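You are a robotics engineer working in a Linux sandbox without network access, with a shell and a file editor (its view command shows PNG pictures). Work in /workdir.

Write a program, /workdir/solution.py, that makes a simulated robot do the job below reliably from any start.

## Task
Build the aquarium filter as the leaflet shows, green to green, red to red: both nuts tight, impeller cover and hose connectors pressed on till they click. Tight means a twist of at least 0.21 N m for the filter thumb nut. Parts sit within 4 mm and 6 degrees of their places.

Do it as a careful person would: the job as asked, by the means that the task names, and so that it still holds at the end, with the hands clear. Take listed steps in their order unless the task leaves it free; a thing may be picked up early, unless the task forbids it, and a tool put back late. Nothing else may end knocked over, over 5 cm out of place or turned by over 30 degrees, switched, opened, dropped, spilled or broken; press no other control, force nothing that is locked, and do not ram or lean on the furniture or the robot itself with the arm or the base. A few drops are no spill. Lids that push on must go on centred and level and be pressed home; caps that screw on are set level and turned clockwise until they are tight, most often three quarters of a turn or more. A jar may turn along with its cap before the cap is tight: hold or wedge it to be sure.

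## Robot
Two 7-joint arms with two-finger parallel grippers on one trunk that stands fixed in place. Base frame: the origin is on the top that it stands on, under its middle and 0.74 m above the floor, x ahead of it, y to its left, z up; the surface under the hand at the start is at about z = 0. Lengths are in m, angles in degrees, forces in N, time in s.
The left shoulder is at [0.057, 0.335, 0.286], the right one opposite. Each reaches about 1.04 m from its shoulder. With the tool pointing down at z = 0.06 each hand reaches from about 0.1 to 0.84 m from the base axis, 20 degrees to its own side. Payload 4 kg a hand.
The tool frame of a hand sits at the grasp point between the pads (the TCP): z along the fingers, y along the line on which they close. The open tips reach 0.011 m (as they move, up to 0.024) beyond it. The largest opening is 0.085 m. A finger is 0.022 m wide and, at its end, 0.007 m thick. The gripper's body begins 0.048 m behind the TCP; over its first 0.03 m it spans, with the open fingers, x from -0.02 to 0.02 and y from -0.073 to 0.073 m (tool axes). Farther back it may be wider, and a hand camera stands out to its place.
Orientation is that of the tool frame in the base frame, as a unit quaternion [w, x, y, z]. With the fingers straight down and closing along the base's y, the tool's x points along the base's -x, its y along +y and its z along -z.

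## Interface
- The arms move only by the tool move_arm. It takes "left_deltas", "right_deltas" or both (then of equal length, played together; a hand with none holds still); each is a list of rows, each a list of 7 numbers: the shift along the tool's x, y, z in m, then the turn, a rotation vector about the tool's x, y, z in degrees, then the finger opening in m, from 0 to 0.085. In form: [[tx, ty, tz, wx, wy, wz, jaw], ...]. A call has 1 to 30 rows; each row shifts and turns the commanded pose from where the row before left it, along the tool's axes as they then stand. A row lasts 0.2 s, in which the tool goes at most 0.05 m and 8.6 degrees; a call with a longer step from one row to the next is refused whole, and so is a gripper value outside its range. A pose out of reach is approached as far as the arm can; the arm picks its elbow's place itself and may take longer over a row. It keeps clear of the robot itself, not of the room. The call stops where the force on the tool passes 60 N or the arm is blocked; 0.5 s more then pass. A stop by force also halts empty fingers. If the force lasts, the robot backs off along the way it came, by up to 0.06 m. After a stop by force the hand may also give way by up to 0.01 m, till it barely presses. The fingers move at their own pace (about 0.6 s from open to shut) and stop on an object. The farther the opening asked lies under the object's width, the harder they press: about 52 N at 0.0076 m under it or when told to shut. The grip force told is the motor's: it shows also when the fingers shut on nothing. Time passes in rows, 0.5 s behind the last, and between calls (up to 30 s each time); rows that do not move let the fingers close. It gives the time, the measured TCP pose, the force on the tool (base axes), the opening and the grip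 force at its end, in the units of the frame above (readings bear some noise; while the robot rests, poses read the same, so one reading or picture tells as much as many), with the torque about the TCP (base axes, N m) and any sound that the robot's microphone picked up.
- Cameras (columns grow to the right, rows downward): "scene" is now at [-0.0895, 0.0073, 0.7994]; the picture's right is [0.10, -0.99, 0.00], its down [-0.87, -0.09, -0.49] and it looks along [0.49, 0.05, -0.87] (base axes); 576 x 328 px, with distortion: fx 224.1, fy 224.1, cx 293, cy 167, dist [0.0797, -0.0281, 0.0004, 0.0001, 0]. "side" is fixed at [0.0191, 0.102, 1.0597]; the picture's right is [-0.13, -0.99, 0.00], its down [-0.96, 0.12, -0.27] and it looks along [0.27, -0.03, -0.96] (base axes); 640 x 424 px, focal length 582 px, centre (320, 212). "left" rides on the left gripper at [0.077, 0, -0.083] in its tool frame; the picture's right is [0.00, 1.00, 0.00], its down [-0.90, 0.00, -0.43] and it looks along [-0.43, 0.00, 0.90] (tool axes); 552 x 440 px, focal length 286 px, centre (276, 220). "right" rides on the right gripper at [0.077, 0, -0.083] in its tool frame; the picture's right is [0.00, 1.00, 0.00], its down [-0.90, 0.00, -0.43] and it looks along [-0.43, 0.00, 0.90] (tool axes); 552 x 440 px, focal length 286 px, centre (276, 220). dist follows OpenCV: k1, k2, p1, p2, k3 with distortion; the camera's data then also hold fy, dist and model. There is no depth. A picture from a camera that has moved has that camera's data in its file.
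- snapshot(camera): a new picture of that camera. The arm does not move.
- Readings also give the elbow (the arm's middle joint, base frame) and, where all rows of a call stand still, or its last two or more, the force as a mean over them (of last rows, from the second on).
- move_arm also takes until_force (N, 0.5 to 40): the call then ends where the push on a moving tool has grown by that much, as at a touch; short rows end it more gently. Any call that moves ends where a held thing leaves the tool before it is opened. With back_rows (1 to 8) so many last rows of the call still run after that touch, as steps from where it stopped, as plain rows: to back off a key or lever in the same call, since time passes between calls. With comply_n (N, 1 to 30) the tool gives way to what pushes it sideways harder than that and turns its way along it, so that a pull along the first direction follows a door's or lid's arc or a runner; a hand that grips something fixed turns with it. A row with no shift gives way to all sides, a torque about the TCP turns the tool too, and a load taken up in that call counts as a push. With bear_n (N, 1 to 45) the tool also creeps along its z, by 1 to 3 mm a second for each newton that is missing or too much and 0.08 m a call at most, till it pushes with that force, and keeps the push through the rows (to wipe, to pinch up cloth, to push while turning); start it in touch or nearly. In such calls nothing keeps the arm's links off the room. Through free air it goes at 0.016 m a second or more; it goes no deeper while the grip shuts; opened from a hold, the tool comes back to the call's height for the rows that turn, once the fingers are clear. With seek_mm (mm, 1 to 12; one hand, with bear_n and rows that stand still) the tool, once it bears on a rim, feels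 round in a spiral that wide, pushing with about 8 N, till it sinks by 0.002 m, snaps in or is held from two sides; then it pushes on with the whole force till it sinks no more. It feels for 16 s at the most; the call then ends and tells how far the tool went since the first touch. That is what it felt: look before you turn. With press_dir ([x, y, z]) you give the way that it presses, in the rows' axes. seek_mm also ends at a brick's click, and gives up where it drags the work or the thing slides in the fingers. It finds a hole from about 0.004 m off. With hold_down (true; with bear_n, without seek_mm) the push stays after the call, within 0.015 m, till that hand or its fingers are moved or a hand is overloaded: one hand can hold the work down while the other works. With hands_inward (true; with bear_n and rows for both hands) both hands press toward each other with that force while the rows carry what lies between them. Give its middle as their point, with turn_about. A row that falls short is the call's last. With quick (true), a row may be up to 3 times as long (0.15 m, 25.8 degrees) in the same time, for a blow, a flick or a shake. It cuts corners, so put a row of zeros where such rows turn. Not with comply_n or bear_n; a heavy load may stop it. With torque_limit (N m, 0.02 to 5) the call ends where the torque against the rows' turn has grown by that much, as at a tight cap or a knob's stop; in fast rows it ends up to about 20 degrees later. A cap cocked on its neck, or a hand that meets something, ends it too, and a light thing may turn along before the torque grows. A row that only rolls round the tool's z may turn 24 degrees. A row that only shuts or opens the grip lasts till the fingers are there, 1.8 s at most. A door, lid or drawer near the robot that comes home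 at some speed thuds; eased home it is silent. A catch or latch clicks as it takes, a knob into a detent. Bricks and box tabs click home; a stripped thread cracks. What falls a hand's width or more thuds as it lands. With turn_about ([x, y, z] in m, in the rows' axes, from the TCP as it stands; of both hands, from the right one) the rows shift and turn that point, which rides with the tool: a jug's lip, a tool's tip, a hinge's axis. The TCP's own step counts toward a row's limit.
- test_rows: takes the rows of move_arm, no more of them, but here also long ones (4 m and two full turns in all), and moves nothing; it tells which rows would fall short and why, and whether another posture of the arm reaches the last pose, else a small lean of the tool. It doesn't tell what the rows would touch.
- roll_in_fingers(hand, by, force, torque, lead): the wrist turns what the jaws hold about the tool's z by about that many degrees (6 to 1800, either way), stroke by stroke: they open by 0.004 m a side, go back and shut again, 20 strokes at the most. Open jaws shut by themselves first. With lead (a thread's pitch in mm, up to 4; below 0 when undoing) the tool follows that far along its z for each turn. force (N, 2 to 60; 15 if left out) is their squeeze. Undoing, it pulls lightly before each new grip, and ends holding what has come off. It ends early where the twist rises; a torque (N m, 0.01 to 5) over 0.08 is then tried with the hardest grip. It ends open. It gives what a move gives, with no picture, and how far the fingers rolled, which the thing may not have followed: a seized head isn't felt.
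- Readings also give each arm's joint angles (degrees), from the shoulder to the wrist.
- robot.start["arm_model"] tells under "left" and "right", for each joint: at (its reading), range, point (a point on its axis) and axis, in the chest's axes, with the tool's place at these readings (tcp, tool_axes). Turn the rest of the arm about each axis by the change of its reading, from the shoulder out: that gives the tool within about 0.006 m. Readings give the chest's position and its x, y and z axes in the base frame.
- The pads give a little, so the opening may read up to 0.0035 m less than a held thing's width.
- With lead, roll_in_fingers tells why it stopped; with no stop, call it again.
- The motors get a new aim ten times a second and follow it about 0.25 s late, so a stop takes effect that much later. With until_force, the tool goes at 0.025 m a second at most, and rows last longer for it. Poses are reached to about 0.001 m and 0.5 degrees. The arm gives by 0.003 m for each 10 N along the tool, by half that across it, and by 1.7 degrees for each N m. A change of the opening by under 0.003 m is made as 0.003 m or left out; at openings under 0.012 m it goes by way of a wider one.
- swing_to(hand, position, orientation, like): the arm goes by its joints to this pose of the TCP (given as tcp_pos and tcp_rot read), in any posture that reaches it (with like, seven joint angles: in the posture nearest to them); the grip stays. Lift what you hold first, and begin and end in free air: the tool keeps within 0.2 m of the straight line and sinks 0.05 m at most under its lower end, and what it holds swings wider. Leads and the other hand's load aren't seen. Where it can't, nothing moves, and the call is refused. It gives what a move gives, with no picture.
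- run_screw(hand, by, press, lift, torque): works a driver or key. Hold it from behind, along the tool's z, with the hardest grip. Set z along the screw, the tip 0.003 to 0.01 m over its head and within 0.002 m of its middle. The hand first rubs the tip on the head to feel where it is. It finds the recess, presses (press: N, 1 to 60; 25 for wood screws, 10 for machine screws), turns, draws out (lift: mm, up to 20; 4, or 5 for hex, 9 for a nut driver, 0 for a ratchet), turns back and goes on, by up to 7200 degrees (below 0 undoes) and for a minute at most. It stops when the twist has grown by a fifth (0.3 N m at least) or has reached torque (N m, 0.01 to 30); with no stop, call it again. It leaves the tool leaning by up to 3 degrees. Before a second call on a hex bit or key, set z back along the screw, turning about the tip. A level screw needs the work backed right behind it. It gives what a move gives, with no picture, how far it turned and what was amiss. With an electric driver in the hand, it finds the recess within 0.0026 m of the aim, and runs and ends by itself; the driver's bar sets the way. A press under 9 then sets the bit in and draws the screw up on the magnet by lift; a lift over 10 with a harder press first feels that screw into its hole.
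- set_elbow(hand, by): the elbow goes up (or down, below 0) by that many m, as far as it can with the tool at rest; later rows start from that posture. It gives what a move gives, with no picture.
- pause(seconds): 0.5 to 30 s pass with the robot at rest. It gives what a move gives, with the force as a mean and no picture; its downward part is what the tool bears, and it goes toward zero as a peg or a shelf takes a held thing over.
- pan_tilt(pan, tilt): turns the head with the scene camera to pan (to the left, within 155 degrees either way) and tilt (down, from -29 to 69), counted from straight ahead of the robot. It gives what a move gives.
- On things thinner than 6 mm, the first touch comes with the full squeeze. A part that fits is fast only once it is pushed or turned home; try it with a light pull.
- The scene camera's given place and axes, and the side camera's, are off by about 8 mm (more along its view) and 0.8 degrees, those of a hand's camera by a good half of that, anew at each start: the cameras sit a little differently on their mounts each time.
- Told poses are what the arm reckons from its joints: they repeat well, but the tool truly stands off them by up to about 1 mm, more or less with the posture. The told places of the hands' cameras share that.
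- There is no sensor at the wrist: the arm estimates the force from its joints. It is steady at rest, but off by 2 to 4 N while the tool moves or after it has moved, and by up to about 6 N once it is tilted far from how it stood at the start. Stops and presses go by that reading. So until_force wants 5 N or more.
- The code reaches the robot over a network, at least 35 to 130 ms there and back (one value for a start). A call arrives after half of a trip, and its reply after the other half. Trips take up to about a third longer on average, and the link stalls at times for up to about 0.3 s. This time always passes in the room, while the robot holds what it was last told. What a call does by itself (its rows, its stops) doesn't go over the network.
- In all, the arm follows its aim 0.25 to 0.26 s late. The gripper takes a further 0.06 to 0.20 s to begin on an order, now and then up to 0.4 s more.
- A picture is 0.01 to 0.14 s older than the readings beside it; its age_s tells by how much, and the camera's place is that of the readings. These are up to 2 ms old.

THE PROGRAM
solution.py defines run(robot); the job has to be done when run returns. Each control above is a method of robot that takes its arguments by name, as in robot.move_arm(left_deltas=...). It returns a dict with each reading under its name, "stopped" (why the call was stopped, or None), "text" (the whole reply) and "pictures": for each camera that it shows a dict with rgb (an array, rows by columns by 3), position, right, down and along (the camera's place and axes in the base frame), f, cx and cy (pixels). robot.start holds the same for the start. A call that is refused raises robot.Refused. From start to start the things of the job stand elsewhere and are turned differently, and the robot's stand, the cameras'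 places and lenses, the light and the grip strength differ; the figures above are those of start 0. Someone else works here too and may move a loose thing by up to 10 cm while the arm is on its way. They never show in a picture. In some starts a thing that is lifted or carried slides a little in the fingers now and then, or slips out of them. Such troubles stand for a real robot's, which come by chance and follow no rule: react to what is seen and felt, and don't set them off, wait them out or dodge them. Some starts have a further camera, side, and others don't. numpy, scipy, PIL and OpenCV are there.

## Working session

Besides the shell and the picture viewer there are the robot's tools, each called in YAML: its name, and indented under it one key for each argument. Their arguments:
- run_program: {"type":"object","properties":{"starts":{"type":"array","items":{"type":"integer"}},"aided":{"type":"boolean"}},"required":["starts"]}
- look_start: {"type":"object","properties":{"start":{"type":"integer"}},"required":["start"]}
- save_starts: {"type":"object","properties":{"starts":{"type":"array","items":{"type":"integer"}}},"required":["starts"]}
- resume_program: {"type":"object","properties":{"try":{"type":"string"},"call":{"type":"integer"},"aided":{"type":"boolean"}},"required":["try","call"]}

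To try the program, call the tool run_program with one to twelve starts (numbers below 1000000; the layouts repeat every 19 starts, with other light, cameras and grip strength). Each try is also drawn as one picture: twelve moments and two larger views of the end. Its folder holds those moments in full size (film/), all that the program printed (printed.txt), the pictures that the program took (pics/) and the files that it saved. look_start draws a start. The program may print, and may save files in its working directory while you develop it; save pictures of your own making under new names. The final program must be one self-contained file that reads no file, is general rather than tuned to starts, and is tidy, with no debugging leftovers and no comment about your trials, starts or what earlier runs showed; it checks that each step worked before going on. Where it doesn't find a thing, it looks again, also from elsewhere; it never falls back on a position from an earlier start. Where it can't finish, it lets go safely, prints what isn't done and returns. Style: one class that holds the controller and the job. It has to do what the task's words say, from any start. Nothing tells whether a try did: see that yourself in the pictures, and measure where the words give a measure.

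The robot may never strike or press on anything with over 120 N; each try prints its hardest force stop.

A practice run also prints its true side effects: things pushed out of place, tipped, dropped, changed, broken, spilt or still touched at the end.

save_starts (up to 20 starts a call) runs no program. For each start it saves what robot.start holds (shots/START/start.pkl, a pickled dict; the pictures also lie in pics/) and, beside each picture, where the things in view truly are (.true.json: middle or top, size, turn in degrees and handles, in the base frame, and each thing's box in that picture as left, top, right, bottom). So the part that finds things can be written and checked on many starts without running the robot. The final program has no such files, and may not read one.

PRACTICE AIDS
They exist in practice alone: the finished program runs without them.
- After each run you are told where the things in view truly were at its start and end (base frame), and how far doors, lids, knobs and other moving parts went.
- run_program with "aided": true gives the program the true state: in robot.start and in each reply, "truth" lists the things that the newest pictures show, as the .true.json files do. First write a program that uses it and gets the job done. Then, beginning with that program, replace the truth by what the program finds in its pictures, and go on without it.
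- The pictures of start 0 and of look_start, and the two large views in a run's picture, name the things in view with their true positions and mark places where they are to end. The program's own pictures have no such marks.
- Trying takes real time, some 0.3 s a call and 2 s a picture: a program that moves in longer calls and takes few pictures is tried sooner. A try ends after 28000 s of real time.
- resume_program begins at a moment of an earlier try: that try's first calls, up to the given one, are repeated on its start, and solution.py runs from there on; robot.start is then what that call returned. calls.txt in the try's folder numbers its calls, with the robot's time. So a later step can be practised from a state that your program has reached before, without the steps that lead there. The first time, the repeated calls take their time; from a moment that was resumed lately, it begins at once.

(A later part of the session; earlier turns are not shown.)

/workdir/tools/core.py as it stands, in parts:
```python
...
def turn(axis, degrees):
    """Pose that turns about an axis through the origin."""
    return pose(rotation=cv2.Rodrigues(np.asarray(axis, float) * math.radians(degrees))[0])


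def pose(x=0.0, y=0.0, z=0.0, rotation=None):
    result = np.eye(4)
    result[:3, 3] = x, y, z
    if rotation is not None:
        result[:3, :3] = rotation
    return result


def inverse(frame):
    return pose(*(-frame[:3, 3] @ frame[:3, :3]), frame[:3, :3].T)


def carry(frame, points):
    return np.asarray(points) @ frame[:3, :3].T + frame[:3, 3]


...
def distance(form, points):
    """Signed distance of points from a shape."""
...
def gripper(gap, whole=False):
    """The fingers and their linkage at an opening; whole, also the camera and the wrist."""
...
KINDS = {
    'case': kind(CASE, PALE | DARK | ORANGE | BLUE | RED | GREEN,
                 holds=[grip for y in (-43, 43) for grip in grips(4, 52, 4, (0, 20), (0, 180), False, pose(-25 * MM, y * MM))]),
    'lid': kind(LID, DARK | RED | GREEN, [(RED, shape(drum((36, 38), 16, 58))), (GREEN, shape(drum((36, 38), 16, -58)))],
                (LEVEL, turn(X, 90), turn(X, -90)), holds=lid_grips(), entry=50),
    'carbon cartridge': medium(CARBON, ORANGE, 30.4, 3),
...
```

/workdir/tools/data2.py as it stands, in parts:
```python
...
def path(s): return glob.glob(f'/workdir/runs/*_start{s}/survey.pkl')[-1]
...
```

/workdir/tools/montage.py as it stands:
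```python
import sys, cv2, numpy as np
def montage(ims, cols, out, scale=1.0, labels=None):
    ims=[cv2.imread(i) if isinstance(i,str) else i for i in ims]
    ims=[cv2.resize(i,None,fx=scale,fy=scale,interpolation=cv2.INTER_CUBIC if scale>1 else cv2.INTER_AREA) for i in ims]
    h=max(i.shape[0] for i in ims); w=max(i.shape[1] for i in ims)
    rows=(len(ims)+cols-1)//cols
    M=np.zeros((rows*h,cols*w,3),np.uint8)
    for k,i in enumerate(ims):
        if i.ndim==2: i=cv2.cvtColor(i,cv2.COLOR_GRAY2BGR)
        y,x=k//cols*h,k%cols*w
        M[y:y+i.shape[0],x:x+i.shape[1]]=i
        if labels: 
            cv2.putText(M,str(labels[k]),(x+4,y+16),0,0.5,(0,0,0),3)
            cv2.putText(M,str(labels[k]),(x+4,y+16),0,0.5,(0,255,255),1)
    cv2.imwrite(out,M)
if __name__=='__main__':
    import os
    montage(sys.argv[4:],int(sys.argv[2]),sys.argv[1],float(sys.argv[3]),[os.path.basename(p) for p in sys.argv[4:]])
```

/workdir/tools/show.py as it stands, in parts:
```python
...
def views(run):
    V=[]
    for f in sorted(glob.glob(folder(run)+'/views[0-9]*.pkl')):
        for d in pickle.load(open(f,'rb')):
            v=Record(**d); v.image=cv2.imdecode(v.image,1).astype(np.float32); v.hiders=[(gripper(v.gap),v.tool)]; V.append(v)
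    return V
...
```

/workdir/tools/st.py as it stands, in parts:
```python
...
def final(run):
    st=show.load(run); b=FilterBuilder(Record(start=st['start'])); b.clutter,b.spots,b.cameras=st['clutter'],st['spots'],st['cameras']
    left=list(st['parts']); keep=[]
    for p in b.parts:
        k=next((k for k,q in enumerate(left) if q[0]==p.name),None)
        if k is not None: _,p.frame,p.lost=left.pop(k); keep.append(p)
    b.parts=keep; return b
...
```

```bash
cd /workdir && grep -nE "^(=====|SETBACK|pick|set down|stock|track|load|   TRUTH)" runs/018_start76/log.txt | cut -c1-260 | sed -n 14,50p; echo; grep -nE "^(=====|SETBACK|pick|set down|stock|track|load|   TRUTH)" runs/018_start80/log.txt | cut -c1-260 | sed -n 4,42p
```

```text
107:   TRUTH #86 filter impeller now [0.311, 0.0, 0.054] -149.0 0 was [0.166, 0.185, 0.022]
113:track case score 0.65 fill 0.99 n 623 (0.24 0.03 0.16 | -0.01 -0.04 -0.00) [309.6 69.8 -0.3 yaw -89.4 tilt 0.1] ERR 0.7 -0.0 -0.3 tilt 0/0 
115:===== cover #90
116:pick cover right lean 135 fits False cost 1.9 cpu 44
122:track cover score 0.41 fill 0.99 n 69 (-3.13 0.04 0.88 | 0.74 -0.82 0.03) [250.8 -112.7 32.1 yaw 150.0 tilt 177.9] ERR 3.4 -0.2 -1.4 tilt 178/0 BAD 
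123:SETBACK #95 the cover is not where it was
139:stock 3s cover [247.3 -111.3 33.0 yaw 150.0 tilt 179.1];
140:pick cover right lean 120 fits False cost 2.0 cpu 50
145:track cover score 0.62 fill 0.99 n 39 (-6.70 -1.33 0.29 | -1.18 -0.17 -0.01) [252.4 -115.8 32.7 yaw 150.0 tilt 179.4] ERR 5.4 -2.6 -0.8 tilt 179/0 BAD 
149:track cover score 0.38 fill 0.99 n 82 (0.50 -0.99 0.31 | 1.12 -1.99 -0.01) [251.5 -116.4 32.3 yaw 150.0 tilt 178.3] ERR 4.8 -3.7 -1.1 tilt 178/0 BAD 
150:SETBACK #117 the cover is not where it was
166:stock 1s cover [247.4 -111.6 32.7 yaw 150.0 tilt 179.6];
167:pick cover right lean 135 fits False cost 3.2 cpu 53
172:track cover score 0.30 fill 0.99 n 103 (13.22 2.99 0.42 | -0.07 -0.44 -0.00) [251.4 -124.6 32.2 yaw -60.0 tilt 179.2] ERR 4.2 -11.5 -1.3 tilt 179/0 BAD 
173:SETBACK #136 the cover is not where it was
189:stock 6s cover [247.1 -111.5 32.7 yaw -60.0 tilt 179.6];
190:pick cover right lean 135 fits False cost 3.9 cpu 62
195:track cover score 0.45 fill 0.99 n 81 (-1.96 -1.39 0.12 | 0.06 -0.85 0.00) [248.1 -113.7 32.5 yaw 150.0 tilt 179.4] ERR 1.1 -0.8 -1.0 tilt 179/0 
199:track cover score 0.42 fill 0.99 n 80 (0.68 -0.05 0.33 | -0.26 -0.04 0.00) [247.4 -113.4 32.2 yaw 150.0 tilt 179.5] ERR 0.6 -0.5 -1.3 tilt 179/0 
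200:SETBACK #158 the cover is not where it was
216:stock 7s cover [247.2 -111.4 32.5 yaw 150.0 tilt 179.4];
217:pick cover right lean 120 fits False cost 4.0 cpu 71
222:track cover score 0.60 fill 0.99 n 41 (-6.15 -1.27 0.32 | -1.50 -0.27 0.01) [251.9 -115.6 32.3 yaw 150.0 tilt 178.9] ERR 5.2 -2.4 -1.2 tilt 179/0 BAD 
226:track cover score 0.43 fill 0.99 n 82 (0.20 -0.98 0.54 | 1.12 -1.58 -0.04) [251.3 -116.3 31.7 yaw 150.0 tilt 177.9] ERR 4.8 -3.7 -1.8 tilt 178/0 BAD 
233:load cover score 0.87 fill 0.99 n 88 tries 1 change (-5.98 0.06 9.96 | 0.05 1.02 0.22) ERR 1.3 0.0 -12.0 tilt 179/0 BAD
234:set down [160.0 -3.5 22.0 yaw -1.6 tilt 90.0]
241:load cover score 0.89 fill 0.99 n 87 tries 1 change (-0.16 0.01 0.23 | -0.02 -0.22 -0.06) ERR -0.0 -12.6 0.5 tilt 90/89 BAD
244:   TRUTH #194 impeller cover now [0.16, -0.008, 0.022] -180.0 90 was [0.247, -0.113, 0.017]
248:pick cover left lean 55 fits False cost 2.0 cpu 72
255:track cover score 0.52 fill 0.99 n 156 (0.96 0.63 -0.51 | 1.03 -1.14 0.00) [159.4 -3.0 23.0 yaw -89.5 tilt 91.1] ERR -0.3 -11.5 0.6 tilt 91/90 BAD 
259:track cover score 0.58 fill 0.99 n 152 (0.74 -0.08 1.75 | -0.51 0.95 0.01) [159.5 -4.8 23.7 yaw -92.9 tilt 90.2] ERR -0.4 -13.3 1.6 tilt 90/90 BAD 
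266:load cover score 0.51 fill 0.99 n 135 tries 2 change (0.77 0.00 -0.25 | -0.06 -0.18 -0.25) ERR -0.2 -13.5 1.2 tilt 91/90 BAD
267:set down [160.0 -80.0 0.0 yaw -150.0 tilt 0.0]
275:load cover score 0.50 fill 0.99 n 137 tries 2 change (0.37 0.03 -0.42 | 0.09 0.15 0.37) ERR -1.2 -0.2 15.0 tilt 1/180 BAD
277:SETBACK #218 stopped in row 4 (left hand): the force on the tool changed by as much as was asked; the commanded pose now lies on the row's line, as far along as the tool got
279:set down [100.0 -140.0 0.0 yaw 0.0 tilt 0.0]
287:load cover score 0.58 fill 0.99 n 136 tries 1 change (0.28 -0.06 -0.12 | 0.01 -0.37 0.03) ERR 0.2 -0.1 14.6 tilt 0/180 BAD

64:===== clear_round_case #58
65:===== impeller #58
66:pick impeller right lean 90 fits False cost 7.8 cpu 42
72:track impeller score 0.50 fill 0.82 n 158 (0.01 0.69 0.63 | 2.00 -0.16 -0.08) [284.9 71.0 7.4 yaw 130.7 tilt 76.7] ERR -0.8 -1.0 0.4 tilt 77/76 
76:track impeller score 0.36 fill 0.81 n 208 (1.01 -0.63 0.99 | -0.36 0.98 0.76) [285.8 70.8 8.7 yaw 133.4 tilt 75.7] ERR -0.1 -1.2 2.0 tilt 76/76 
77:SETBACK #66 the impeller is not where it was
93:stock 1s impeller [284.9 71.4 7.4 yaw 133.9 tilt 77.5];
94:pick impeller right lean 105 fits False cost 5.1 cpu 45
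99:track impeller score 0.47 fill 0.95 n 144 (0.30 0.16 -0.15 | 1.46 0.57 0.01) [284.7 71.5 7.7 yaw 133.6 tilt 76.8] ERR -0.8 -0.3 0.6 tilt 77/76 
103:track impeller score 0.45 fill 0.87 n 185 (0.75 -0.38 0.82 | -1.00 0.91 -1.37) [285.3 71.2 8.6 yaw 127.5 tilt 76.0] ERR -0.5 -0.7 1.8 tilt 76/76 
106:SETBACK #90 the fingers met something over the impeller
122:stock 1s impeller [284.8 71.7 8.6 yaw 129.8 tilt 76.9];
123:pick impeller right lean 105 fits False cost 9.5 cpu 48
128:track impeller score 0.54 fill 0.88 n 144 (0.14 0.10 0.90 | 0.32 0.59 0.39) [285.2 71.0 9.0 yaw 131.3 tilt 76.3] ERR -0.7 -1.0 2.0 tilt 76/76 
132:track impeller score 0.46 fill 0.86 n 189 (0.48 -0.26 0.77 | 0.29 0.97 -0.10) [285.7 70.6 9.6 yaw 130.5 tilt 75.3] ERR -0.1 -1.2 3.0 tilt 75/76 BAD 
135:SETBACK #114 the fingers met something over the impeller
151:stock 1s impeller [284.7 71.6 9.6 yaw 132.1 tilt 77.5];
152:pick impeller right lean 105 fits False cost 9.6 cpu 51
157:track impeller score 0.50 fill 0.90 n 146 (-0.14 0.03 0.62 | 0.58 0.62 0.05) [285.0 71.1 9.6 yaw 132.1 tilt 76.9] ERR -0.6 -0.8 2.5 tilt 77/76 
161:track impeller score 0.46 fill 0.86 n 190 (0.31 -0.39 0.69 | -0.59 1.36 -0.14) [285.7 70.8 10.1 yaw 131.0 tilt 75.6] ERR -0.2 -1.1 3.4 tilt 76/76 BAD 
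164:SETBACK #138 the fingers met something over the impeller
180:stock 1s impeller [284.7 71.4 10.1 yaw 136.1 tilt 76.9];
181:pick impeller right lean 90 fits False cost 9.3 cpu 55
186:track impeller score 0.51 fill 0.85 n 158 (-0.15 -0.32 1.46 | 0.80 1.18 0.55) [285.8 70.4 10.3 yaw 137.4 tilt 75.7] ERR 0.1 -1.4 3.6 tilt 76/76 BAD 
190:track impeller score 0.40 fill 0.78 n 211 (0.63 -0.09 1.35 | -0.14 0.62 -0.77) [286.5 69.5 11.2 yaw 134.1 tilt 75.0] ERR 0.7 -2.3 4.8 tilt 75/76 BAD 
191:SETBACK #160 the impeller is not where it was
207:stock 1s impeller [284.8 71.7 10.3 yaw 142.5 tilt 76.8];
208:pick impeller left lean 90 fits False cost 9.6 cpu 58
214:track impeller score 0.43 fill 0.80 n 159 (-0.26 -0.44 1.90 | 0.80 1.11 2.69) [286.3 70.4 10.5 yaw 150.8 tilt 75.6] ERR 0.4 -1.5 3.8 tilt 76/76 BAD 
218:track impeller score 0.38 fill 0.78 n 208 (0.66 -0.15 0.75 | 0.08 0.77 -0.19) [286.6 70.0 11.3 yaw 149.1 tilt 74.8] ERR 0.8 -1.8 4.9 tilt 75/76 BAD 
219:SETBACK #183 the impeller is not where it was
235:stock 1s impeller [285.1 72.1 10.5 yaw 159.9 tilt 77.2];
236:pick impeller right lean 105 fits False cost 12.3 cpu 61
242:track impeller score 0.52 fill 0.95 n 145 (0.07 0.96 1.44 | 3.86 1.02 -0.59) [285.1 70.4 10.7 yaw 156.2 tilt 75.6] ERR -0.6 -1.4 4.0 tilt 76/76 BAD 
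246:track impeller score 0.48 fill 0.84 n 179 (-0.25 -0.64 0.24 | -1.57 0.46 0.64) [285.8 70.5 10.6 yaw 157.3 tilt 75.4] ERR -0.4 -1.6 4.0 tilt 75/76 BAD 
249:SETBACK #208 the fingers met something over the impeller
265:stock 1s impeller [284.7 71.5 10.6 yaw 167.7 tilt 76.6];
266:pick impeller right lean 105 fits False cost 18.5 cpu 64
271:track impeller score 0.56 fill 0.96 n 127 (-0.22 0.29 0.61 | 0.40 -0.80 5.08) [284.8 70.8 10.5 yaw 179.8 tilt 77.2] ERR -1.0 -1.3 3.2 tilt 77/76 BAD 
```

```bash
cd /workdir && sed -n 364,424p runs/018_start98/log.txt | cut -c1-300; cat tools/show.py tools/sv.py
```

```text
pick black foam right lean 15 fits True cost 2.5 cpu 61
   #254 t473 move_arm r {'rows': 2, 'sum': [-0.6, 0.0, -47.4, 0.0, 0.0, 0.0], 'jaw': 85.0} -> [196.3, 73.9, 201.6] F [0.5, 0.3, -1.4] M [0.03, 0.17, 0.05] gap 85.3 0N   
   #255 t476 swing_to r {'position': [0.38, 0.303, 0.2]} -> [379.9, 302.9, 199.8] F [-1.1, -0.2, -2.4] M [0.05, -0.1, 0.16] gap 85.3 0N   
   #256 t478 move_arm r {'until_force': 12, 'rows': 2, 'sum': [-11.5, 0.0, 42.8, -0.0, 0.0, -0.0], 'jaw': 85.0} -> [379.1, 303.2, 155.4] F [0.1, -0.5, -0.8] M [0.24, 0.0, 0.21] gap 85.3 0N   
   #257 t479 pause r {'seconds': 0.5} -> [379.2, 303.3, 155.9] F [0.3, -0.5, -0.7] M [0.23, 0.02, 0.22] gap 85.3 0N   
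   #258 snap right
track black foam score 0.77 fill 0.99 n 111 (2.03 -0.27 0.46 | 0.00 -0.01 -0.41) [379.3 302.8 0.2 yaw -94.8 tilt 0.0] ERR -0.7 -0.2 -0.0 tilt 0/0 
   #259 t482 move_arm r {'until_force': 12, 'rows': 2, 'sum': [-13.5, -0.3, 42.5, -0.1, -0.0, 0.4], 'jaw': 85.0} -> [378.9, 301.5, 110.9] F [0.2, -0.4, -0.5] M [0.16, 0.07, 0.27] gap 85.3 0N   
   #260 t483 pause r {'seconds': 0.5} -> [379.0, 301.4, 111.0] F [0.2, -0.5, -0.8] M [0.16, 0.08, 0.29] gap 85.3 0N   
   #261 snap right
track black foam score 0.75 fill 0.99 n 124 (0.16 0.01 -0.10 | 0.00 0.01 0.27) [379.3 302.6 0.1 yaw -94.5 tilt 0.0] ERR -0.7 -0.4 -0.1 tilt 0/0 
   #262 t484 move_arm r {'rows': 1, 'sum': [-1.0, 0.0, 2.9, 0.1, 0.0, -0.3], 'jaw': 85.0} -> [379.0, 301.3, 107.4] F [-0.3, 0.5, -1.1] M [-0.06, -0.04, 0.16] gap 85.3 0N   
   #263 t486 move_arm r {'until_force': 8, 'rows': 6, 'sum': [-5.7, -0.0, 21.3, 0.0, 0.0, 0.0], 'jaw': 85.0} -> [379.3, 301.3, 86.2] F [-0.5, -0.5, -1.1] M [0.15, 0.07, 0.34] gap 85.3 0N   
   #264 t487 move_arm r {'rows': 1, 'sum': [0.0, 0.0, 0.0, 0.0, 0.0, 0.0], 'jaw': 58.7} -> [379.5, 302.4, 90.3] F [-0.8, -0.5, 3.2] M [0.2, -0.08, 0.0] gap 60.9 6N   
   #265 t488 move_arm r {'rows': 3, 'sum': [7.9, 0.1, -28.9, 0.0, 0.0, 0.0], 'jaw': 58.7} -> [379.1, 301.2, 116.1] F [0.0, -1.4, -2.1] M [0.22, 0.19, 0.08] gap 60.9 5N   
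   #266 t489 move_arm r {'rows': 1, 'sum': [2.3, 0.3, -3.7, -0.1, 0.2, -0.1], 'jaw': 58.7} -> [379.5, 303.1, 120.1] F [-0.6, -0.1, -2.0] M [0.14, -0.01, 0.03] gap 60.9 5N   
   #267 t490 pause r {'seconds': 0.5} -> [379.6, 302.9, 120.2] F [-0.4, 0.0, -2.0] M [0.13, 0.01, 0.04] gap 60.9 5N   
   #268 snap right
load black foam score 0.79 fill 0.99 n 98 tries 1 change (-1.42 0.04 5.40 | -0.08 0.67 -0.21) ERR -0.4 -1.1 -2.0 tilt 1/0
   #269 test r 15 every row is in reach
   #270 t495 move_arm r {'rows': 19, 'sum': [-42.6, -280.5, -127.1, 17.5, -0.7, -65.5], 'jaw': 58.7} -> [150.5, 97.5, 232.1] F [0.4, 0.1, -1.1] M [0.07, 0.23, 0.07] gap 60.9 5N   
convey True cpu 0.1
   #271 t496 move_arm r {'until_force': 12, 'rows': 1, 'sum': [-2.4, -0.2, 8.5, -0.0, -0.0, 0.0], 'jaw': 58.7} -> [150.5, 97.0, 222.8] F [0.4, -0.1, -1.3] M [0.1, 0.16, 0.19] gap 60.9 5N   
   #272 t498 pause r {'seconds': 0.5} -> [150.7, 97.2, 223.3] F [0.3, 0.3, -0.9] M [0.09, 0.15, 0.14] gap 60.9 6N   
   #273 snap right
load black foam score 0.76 fill 0.99 n 98 tries 1 change (-0.04 0.06 0.02 | 0.07 0.06 -0.00) ERR 0.4 0.6 -1.8 tilt 0/1
track case score 0.82 fill 0.96 n 186 (0.15 0.27 -0.53 | -0.01 -0.00 -0.10) [220.6 62.4 -0.5 yaw -26.5 tilt 0.1] ERR -0.4 1.3 -0.5 tilt 0/0 
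   #274 t500 move_arm r {'until_force': 12, 'rows': 1, 'sum': [-6.7, 0.4, 25.7, -0.1, -0.1, 0.1], 'jaw': 58.7} -> [150.9, 97.7, 196.0] F [0.8, 0.6, -0.3] M [0.08, 0.14, 0.35] gap 60.9 6N   
   #275 t501 pause r {'seconds': 0.5} -> [150.9, 97.6, 196.4] F [0.7, 0.5, -0.4] M [0.09, 0.12, 0.34] gap 60.9 6N   
   #276 snap right
load black foam score 0.76 fill 0.99 n 98 tries 1 change (0.04 0.02 -0.04 | 0.07 0.02 0.09) ERR 0.4 -0.3 -1.5 tilt 0/1
track case score 0.76 fill 0.97 n 141 (0.04 -0.14 -0.28 | 0.00 -0.02 0.05) [220.5 62.3 -0.8 yaw -26.4 tilt 0.1] ERR -0.4 1.2 -0.8 tilt 0/0 
   #277 t503 move_arm r {'rows': 1, 'sum': [-1.1, -0.2, 4.2, -0.1, -0.0, -0.1], 'jaw': 58.7} -> [151.2, 97.6, 191.7] F [-0.4, -1.1, -1.0] M [0.39, -0.17, 0.3] gap 60.9 5N   
   at (-0.62 1.16 94.85 | -0.00 0.12 -0.14)
   #278 t506 move_arm r {'until_force': 6, 'rows': 12, 'sum': [-2.9, -0.0, 11.5, 0.0, 0.0, 0.0], 'jaw': 58.7} -> [150.6, 97.8, 179.5] F [-0.7, 0.1, -1.0] M [0.13, 0.02, 0.27] gap 60.9 6N   
   at (-1.21 1.07 82.65 | 0.01 0.11 -0.00)
   #279 t508 move_arm r {'until_force': 9, 'rows': 26, 'sum': [-19.2, -0.2, 75.2, 0.0, 0.0, 0.0], 'jaw': 58.7} -> [150.5, 97.8, 159.7] F [0.2, -0.2, -0.9] M [0.05, 0.08, 0.07] gap 60.9 5N STOP stopped in row 10 (right hand): the force on the tool changed by as much as was asked 
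   at (-1.29 0.97 62.85 | -0.00 0.12 -0.14)
   #280 t515 move_arm r {'bear_n': 8, 'press_dir': [-0.24736999706895196, -0.002105352857356755, 0.9689188057001741], 'seek_mm': 2.5, 'rows': 5, 'sum': [0.0, 0.0, 0.0, 0.0, 0.0, 0.0], 'jaw': 58.7} -> [153.1, 96.9, 143.2] F [-0.1, -0.1, -0.4] M [0.08, -0.01, 0.13] gap 60.9 5N STOP the right tool went
   at (1.27 0.56 46.36 | -0.45 0.23 0.28)
   #281 t516 move_arm r {'until_force': 9, 'rows': 14, 'sum': [-10.4, 0.2, 40.0, 0.0, 0.0, 0.0], 'jaw': 58.7} -> [153.6, 97.0, 139.3] F [-1.1, 0.8, -0.5] M [0.09, -0.15, 0.21] gap 60.9 4N STOP stopped in row 5 (right hand): the force on the tool changed by as much as was asked 
   at (1.81 1.09 42.45 | -0.32 0.15 0.27)
   #282 t521 move_arm r {'bear_n': 8, 'press_dir': [-0.2512486453847108, 0.005814348724962122, 0.9679051149473551], 'seek_mm': 2.5, 'rows': 5, 'sum': [0.0, 0.0, 0.0, 0.0, 0.0, 0.0], 'jaw': 58.7} -> [156.5, 94.3, 123.8] F [0.3, 0.4, 1.4] M [0.06, 0.07, 0.34] gap 60.3 8N STOP the right tool went since
   at (4.54 -0.30 26.99 | -0.46 0.83 0.37)
   #283 t522 move_arm r {'until_force': 9, 'rows': 8, 'sum': [-5.7, 0.1, 21.2, 0.0, 0.0, 0.0], 'jaw': 58.7} -> [157.3, 94.6, 123.7] F [0.9, -0.6, 2.0] M [0.07, 0.06, 0.08] gap 60.3 7N STOP stopped in row 3 (right hand): the force on the tool changed by as much as was asked 
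   at (5.12 0.32 26.89 | -0.46 0.83 0.37)
   #284 t539 move_arm r {'bear_n': 8, 'press_dir': [-0.2613238325894198, 0.005944636816717051, 0.9652328816476853], 'seek_mm': 2.5, 'rows': 5, 'sum': [0.0, 0.0, 0.0, 0.0, 0.0, 0.0], 'jaw': 58.7} -> [158.7, 91.9, 120.7] F [1.5, -1.9, 6.9] M [0.09, 0.16, 0.35] gap 61.2 10N  the right tool went since t
   #285 t540 move_arm r {'rows': 1, 'sum': [0.5, -0.0, -2.0, 0.0, 0.0, 0.0], 'jaw': 58.7} -> [158.6, 91.7, 121.2] F [1.6, -1.1, 2.5] M [0.13, 0.13, 0.22] gap 60.9 6N   
   at (7.39 -0.92 24.40 | 0.01 0.95 -0.39)
   #286 t541 move_arm r {'until_force': 6, 'rows': 30, 'sum': [-6.4, 0.0, 23.1, 0.0, 0.0, 0.0], 'jaw': 58.7} -> [158.6, 91.7, 121.2] F [1.0, -0.3, 0.4] M [0.11, 0.25, 0.15] gap 60.9 7N STOP stopped in row 4 (right hand): the force on the tool changed by as much as was asked 
   at (7.38 -0.90 24.40 | 0.02 0.95 -0.28)
   TRUTH #287 black filter foam now [0.158, 0.092, 0.105] -26.0 26 was [0.38, 0.303, 0.045]
   #287 t542 move_arm r {'rows': 1, 'sum': [0.0, 0.0, 0.0, 0.0, 0.0, 0.0], 'jaw': 85.0} -> [158.7, 91.7, 121.2] F [0.8, -0.1, -0.8] M [0.06, 0.26, 0.15] gap 85.3 0N   
   #288 t544 move_arm r {'rows': 3, 'sum': [7.9, -0.0, -28.9, 0.0, 0.0, 0.0], 'jaw': 85.0} -> [158.4, 92.1, 151.0] F [0.0, 0.5, -0.4] M [0.03, -0.05, 0.22] gap 85.3 0N   
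   #289 t544 move_arm r {'rows': 1, 'sum': [7.9, -0.0, -28.9, 0.0, 0.0, 0.0], 'jaw': 85.0} -> [158.4, 91.6, 181.5] F [-0.2, -0.2, -0.6] M [-0.03, 0.18, -0.03] gap 85.3 0N   
   #290 t546 pause r {'seconds': 0.5} -> [158.4, 91.6, 180.6] F [-0.1, -0.4, -0.7] M [-0.03, 0.15, -0.01] gap 85.3 0N   
   #291 snap right
track case score 0.64 fill 0.98 n 379 (-0.10 0.05 0.69 | 0.00 0.02 -0.04) [220.5 62.4 -0.1 yaw -26.5 tilt 0.1] ERR -0.5 0.2 -0.1 tilt 0/0 
confirm black foam lost off [ 8.2 -1.  23.7] leeway 0.0035 tilt 1.0 ERR -1.3 0.9 -30.5 tilt 1/26 BAD
SETBACK #291 the black foam is not in its place
   #292 t548 pause r {'seconds': 1.0} -> [158.4, 91.6, 180.6] F [0.2, -0.5, -0.4] M [-0.04, 0.18, -0.01] gap 85.3 0N   
from lib import *
def folder(run): return sorted(glob.glob(f'/workdir/runs/{run}*'))[-1]
def load(run): return pickle.load(open(folder(run)+'/state.pkl','rb'))
def views(run):
    V=[]
    for f in sorted(glob.glob(folder(run)+'/views[0-9]*.pkl')):
        for d in pickle.load(open(f,'rb')):
            v=Record(**d); v.image=cv2.imdecode(v.image,1).astype(np.float32); v.hiders=[(gripper(v.gap),v.tool)]; V.append(v)
    return V
def overlay(v,scale=1.7,crop=None,notes=None):
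    items=v.notes if notes is None else notes
    im=np.clip(v.image[...,::-1],0,255)/255.; im=(255*im**(1/1.3)).astype(np.uint8)
    x0,y0,x1,y1=crop or (0,0,552,440)
    im=cv2.warpAffine(im,np.array([[scale,0,-x0*scale],[0,scale,-y0*scale]],float),(int((x1-x0)*scale),int((y1-y0)*scale)),flags=cv2.INTER_CUBIC)
    for k,(form,frame) in enumerate(items):
        p=probe(form,frame,Record(**{**vars(v),'hiders':v.hiders+[o for j,o in enumerate(items) if j!=k and o[0] is not form]}),2)
        if p is None: continue
        for q,w in zip(p.pixels,(p.weight*(np.abs(p.offset)<0.8)).max(1)): cv2.circle(im,tuple(np.rint((q-[x0,y0])*scale*16).astype(int)),14,(0,255,0) if w>0.4 else (255,0,255),-1,cv2.LINE_AA,4)
    return im
if __name__=='__main__':
    ims=[];labels=[]; run=sys.argv[1]; V=views(run); sc=float(sys.argv[3]); crop=eval(os.environ.get('CROP','None'))
    for a in sys.argv[4:]:
        if 'start' in a: run=a; V=views(run); continue
        n=int(a); v=min(V,key=lambda v:abs(v.n-abs(n))); ims.append(overlay(v,sc,crop,[] if n<0 else None)); labels.append(f'{run[4:]} #{v.n}')
    montage(ims,int(sys.argv[2]),'/workdir/view/a.png',1,labels)
# survey of a run, offline
from lib import *
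import show
_src=open('/workdir/dev/base.py').read(); exec(_src[_src.index('def fmt('):_src.index('class Spy')])
def survey_views(run):
    st=show.load(run); b=FilterBuilder(Record(start=st['start'])); V=[]
    for f in sorted(glob.glob(show.folder(run)+'/views[0-9]*.pkl'))[:2]:
        for d in pickle.load(open(f,'rb')):
            v=Record(**d)
            if v.tool[2,3]>0.41 and v.n<66: v.image=cv2.imdecode(v.image,1).astype(np.float32); V.append(v)
    return b,V[:18]
PAL={0:(0,0,0),KNOWN:(90,0,90),WOOD:(90,150,200),DARK:(60,60,60),PALE:(230,230,230),BLUE:(255,80,0),GREEN:(0,200,0),TEAL:(170,170,0),RED:(0,0,255),ORANGE:(0,120,255),YELLOW:(0,255,255)}
def paint(c):
    o=np.zeros(c.shape+(3,),np.uint8)
    for k,x in PAL.items(): o[c==k]=x
    return o
```

```bash
cd /workdir/tools && export OMP_NUM_THREADS=1 && python3 show.py 018_start76 3 1.15 95 117 -117 018_start80 63 66 88 && python3 show.py 018_start84 2 1.5 468 472 475 478 && cp ../view/a.png ../view/b.png && python3 show.py 018_start76 3 1.15 95 117 -117 018_start80 63 66 88
```

```text
(no output)
```

View /workdir/view/a.png

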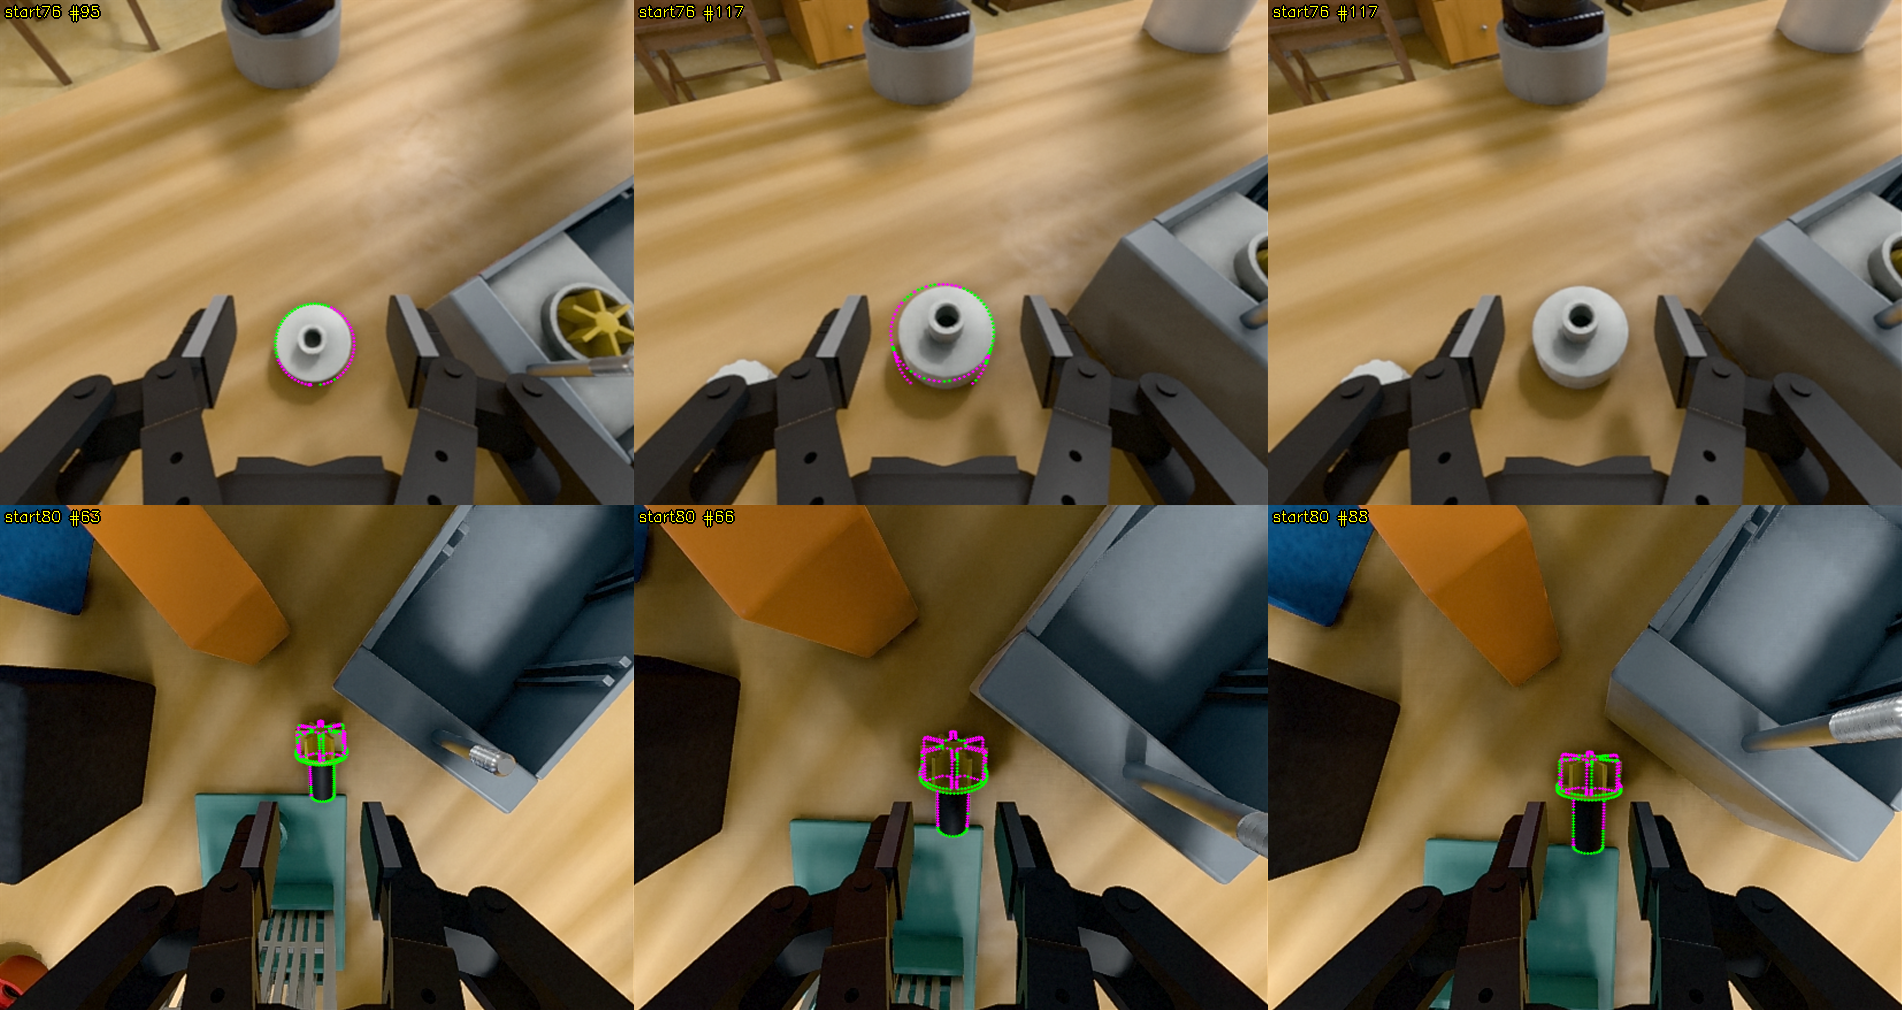

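View /workdir/view/b.png

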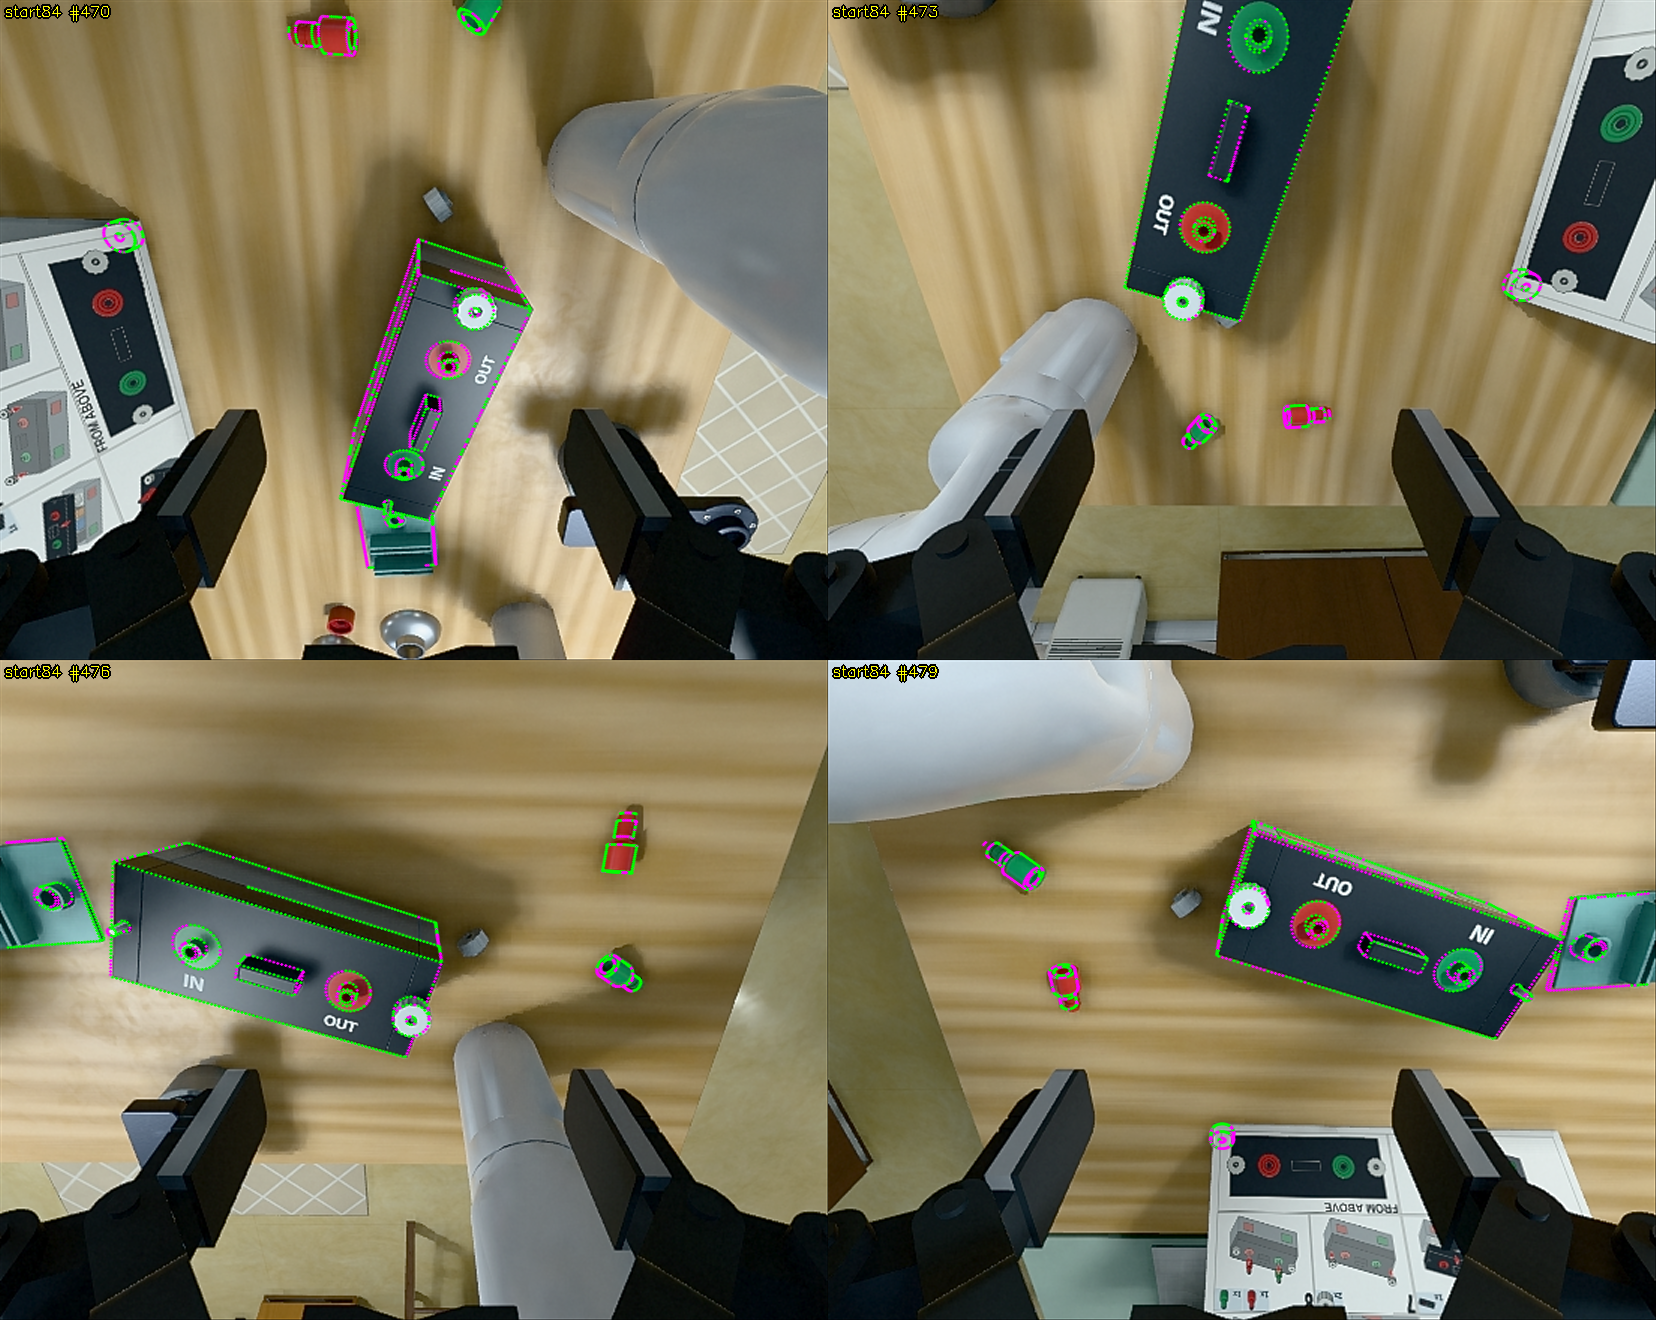

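```bash
cd /workdir && sed -n 100,107p runs/018_start80/log.txt | cut -c1-330; sed -n 133,135p runs/018_start80/log.txt | cut -c1-330; sed -n 62p runs/018_start80/log.txt | tr ';' '\n' | grep -E "stand|grid|impel"; cat tools/det2.py; cat tools/slips.py | head -30
```

```text
   #86 t251 move_arm r {'until_force': 12, 'rows': 2, 'sum': [-21.1, 1.3, 39.3, 0.4, 0.6, -1.4], 'jaw': 32.0} -> [288.2, 66.3, 53.4] F [-0.2, 0.1, 0.3] M [0.0, -0.14, -0.03] gap 32.4 0N   
   #87 t252 pause r {'seconds': 0.5} -> [288.2, 66.4, 53.7] F [-0.2, 0.1, 0.4] M [0.01, -0.14, -0.05] gap 32.4 0N   
   #88 snap right
track impeller score 0.45 fill 0.87 n 185 (0.75 -0.38 0.82 | -1.00 0.91 -1.37) [285.3 71.2 8.6 yaw 127.5 tilt 76.0] ERR -0.5 -0.7 1.8 tilt 76/76 
   #89 t254 move_arm r {'rows': 1, 'sum': [-0.7, -0.6, 1.9, -1.6, 0.9, 0.6], 'jaw': 32.0} -> [288.1, 66.5, 51.3] F [-0.9, -0.5, -0.3] M [0.05, -0.21, 0.07] gap 32.4 0N   
   #90 t255 move_arm r {'until_force': 8, 'rows': 6, 'sum': [-10.7, 0.2, 19.2, 0.0, 0.0, 0.0], 'jaw': 32.0} -> [289.2, 67.1, 41.9] F [-0.7, 0.3, -0.7] M [-0.1, -0.21, 0.1] gap 32.4 0N STOP stopped in row 5 (right hand): the force on the tool changed by as much as was asked 
SETBACK #90 the fingers met something over the impeller
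   #91 t257 pause r {'seconds': 1.0} -> [288.6, 66.3, 41.9] F [0.3, 0.9, 0.5] M [-0.05, -0.03, -0.07] gap 32.4 0N   
   #113 t318 move_arm r {'rows': 1, 'sum': [-0.8, -0.3, 2.1, -0.0, 1.0, -0.3], 'jaw': 32.0} -> [288.9, 66.1, 51.0] F [-0.5, 0.0, -0.1] M [-0.01, -0.2, 0.02] gap 31.6 0N   
   #114 t319 move_arm r {'until_force': 8, 'rows': 6, 'sum': [-10.9, 0.4, 19.1, 0.0, 0.0, 0.0], 'jaw': 32.0} -> [288.5, 67.0, 42.2] F [-0.4, -0.1, -0.9] M [0.0, -0.25, 0.06] gap 31.6 0N STOP stopped in row 5 (right hand): the force on the tool changed by as much as was asked 
SETBACK #114 the fingers met something over the impeller
 stand [274.2 143.8 0.0 yaw -55.6 tilt 0.0]
 grid [246.0 184.1 5.0 yaw -55.5 tilt 1.3]
 grid [272.1 146.7 5.0 yaw -55.4 tilt 1.6]
 impeller [285.1 71.9 7.3 yaw -49.0 tilt 76.6]
# survey detection scores on all recorded surveys: true part's score, and the best wrong one
from sv import *
import time, re
def load_any(key):
    if key.startswith('010'):
        d=pickle.load(open(glob.glob(f'/workdir/runs/{key}/survey.pkl')[-1],'rb')); b=FilterBuilder(Record(start=d['start'])); V=[]
        for e in d['views']:
            v=Record(**e); v.image=cv2.imdecode(v.image,1).astype(np.float32)
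            v.body=np.concatenate([b.frame_balls()]+[beads(forward(b.chains[h],v.joints[h])[1][1:6],0.05) for h in HANDS]); V.append(v)
        return b,V
    return survey_views(key)

_src=open('/workdir/dev/base.py').read(); exec(_src[_src.index('TRUE = {'):_src.index('class Spy')])
def truths(V):
    T=[]
    for v in V:
        for t in v.truth or []:
            if t['name'] in TRUE and not any(u['name']==t['name'] and np.linalg.norm(np.subtract(u['centre'],t['centre']))<0.01 for u in T): T.append(t)
    return T
if __name__=='__main__':
  for key in sys.argv[1:]:
    b,V=load_any(key); b.tour=lambda hand,goals:[v for v in V if v.hand==hand]; out=[]; _hunt=core.hunt
    def spy(sort,views,*a):
        f=_hunt(sort,views,*a); out.append((sort,f)); return f
    core.hunt=spy; t0=time.process_time(); b.survey(); core.hunt=_hunt; T=truths(V); txt=''
    for p,(s,f) in zip(b.parts,out):
        if not f: txt+=' %s:LOST'%p.name[:5]; continue
        c=carry(f.frame,s.middle if p.name not in('case','stand') else [0,0,0.06 if p.name=='case' else 0.013]); e=min([np.linalg.norm(c-t['centre'])/MM for t in T if TRUE[t['name']]==p.name],default=-1)
        txt+=' %s %.2f/%.0f%s'%(p.name[:3],f.score,e,'!!!' if e>5 else '')
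    print(key[4:],txt,'%.0fs'%(time.process_time()-t0),flush=True)
import glob,re,sys
tot=0;n=0
for f in sorted(glob.glob('/workdir/runs/0[1-9]*/log.txt')):
    if int(f.split('/')[3][:3])<int(sys.argv[1]): continue
    L=open(f).read().split('\n'); part=None; t0=None; picks=0; out=[]
    for i,l in enumerate(L):
        m=re.match(r'pick (\w+(?: \w+)?) (left|right)',l)
        if m: part=m.group(1); picks+=1; t0=None; calls=0
        m=re.match(r'   #(\d+) t(\d+) (\w+) .*-> \[([^]]*)\].* gap ([\d.]+) (\d+)N',l)
        if m and part:
            if t0 is None and int(m.group(6))>2: t0=int(m.group(2)); p0=m.group(4)
            elif t0 is not None and 'left the tool' in l:
                tr=next((x.strip() for x in L[i:i+30] if 'TRUTH' in x),'')
                out.append('   %s #%s dt %d %s from %s at %s | %s'%(part,m.group(1),int(m.group(2))-t0,m.group(3),p0,m.group(4),tr[:90])); part=None
    tot+=picks;n+=len(out); print(f.split('/')[3],'picks',picks); print('\n'.join(out)) if out else 0
print(tot,n)
```

```bash
cd /workdir/tools && export OMP_NUM_THREADS=1 && cat > /tmp/t1.py <<'E'
import sys; sys.path.insert(0,'/workdir/tools')
from st import *
b=final('018_start80'); V=show.views('018_start80'); v=min(V,key=lambda v:abs(v.n-88))
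tool=v.tool.copy(); tool[:3,3]=[.2892,.0671,.0409]
print(tool.round(2))
g=gripper(0.0324,True)
from lib import *
P={'grid':pose(.273,.148,.005)@turn(Z,-55),'case':pose(.272,-.103)@turn(Z,-91),'stand':pose(.276,.144)@turn(Z,-55),'carbon cartridge':pose(.396,.006)@turn(Z,74)}
for n,f in P.items():
    pts=carry(inverse(tool)@f,KINDS[n].skin); d=distance(g,pts); k=d.argmin(); print(n,(d[k]*1e3).round(1),(pts[k]*1e3).round(1))
E
python3 /tmp/t1.py; python3 show.py 018_start80 3 1.15 -88 -112 -136 -160 -183 -206
```

```text
[[ 0.52 -0.8   0.3   0.29]
 [-0.71 -0.6  -0.36  0.07]
 [ 0.47 -0.02 -0.88  0.04]
 [ 0.    0.    0.    1.  ]]
grid 6.9 [-38.9 -42.6 -80.8]
case 18.3 [ 26.9  64.6 -20.4]
stand 12.1 [-21.4 -16.1  29.7]
carbon cartridge 53.5 [ 56.4 -36.7  48.4]
```

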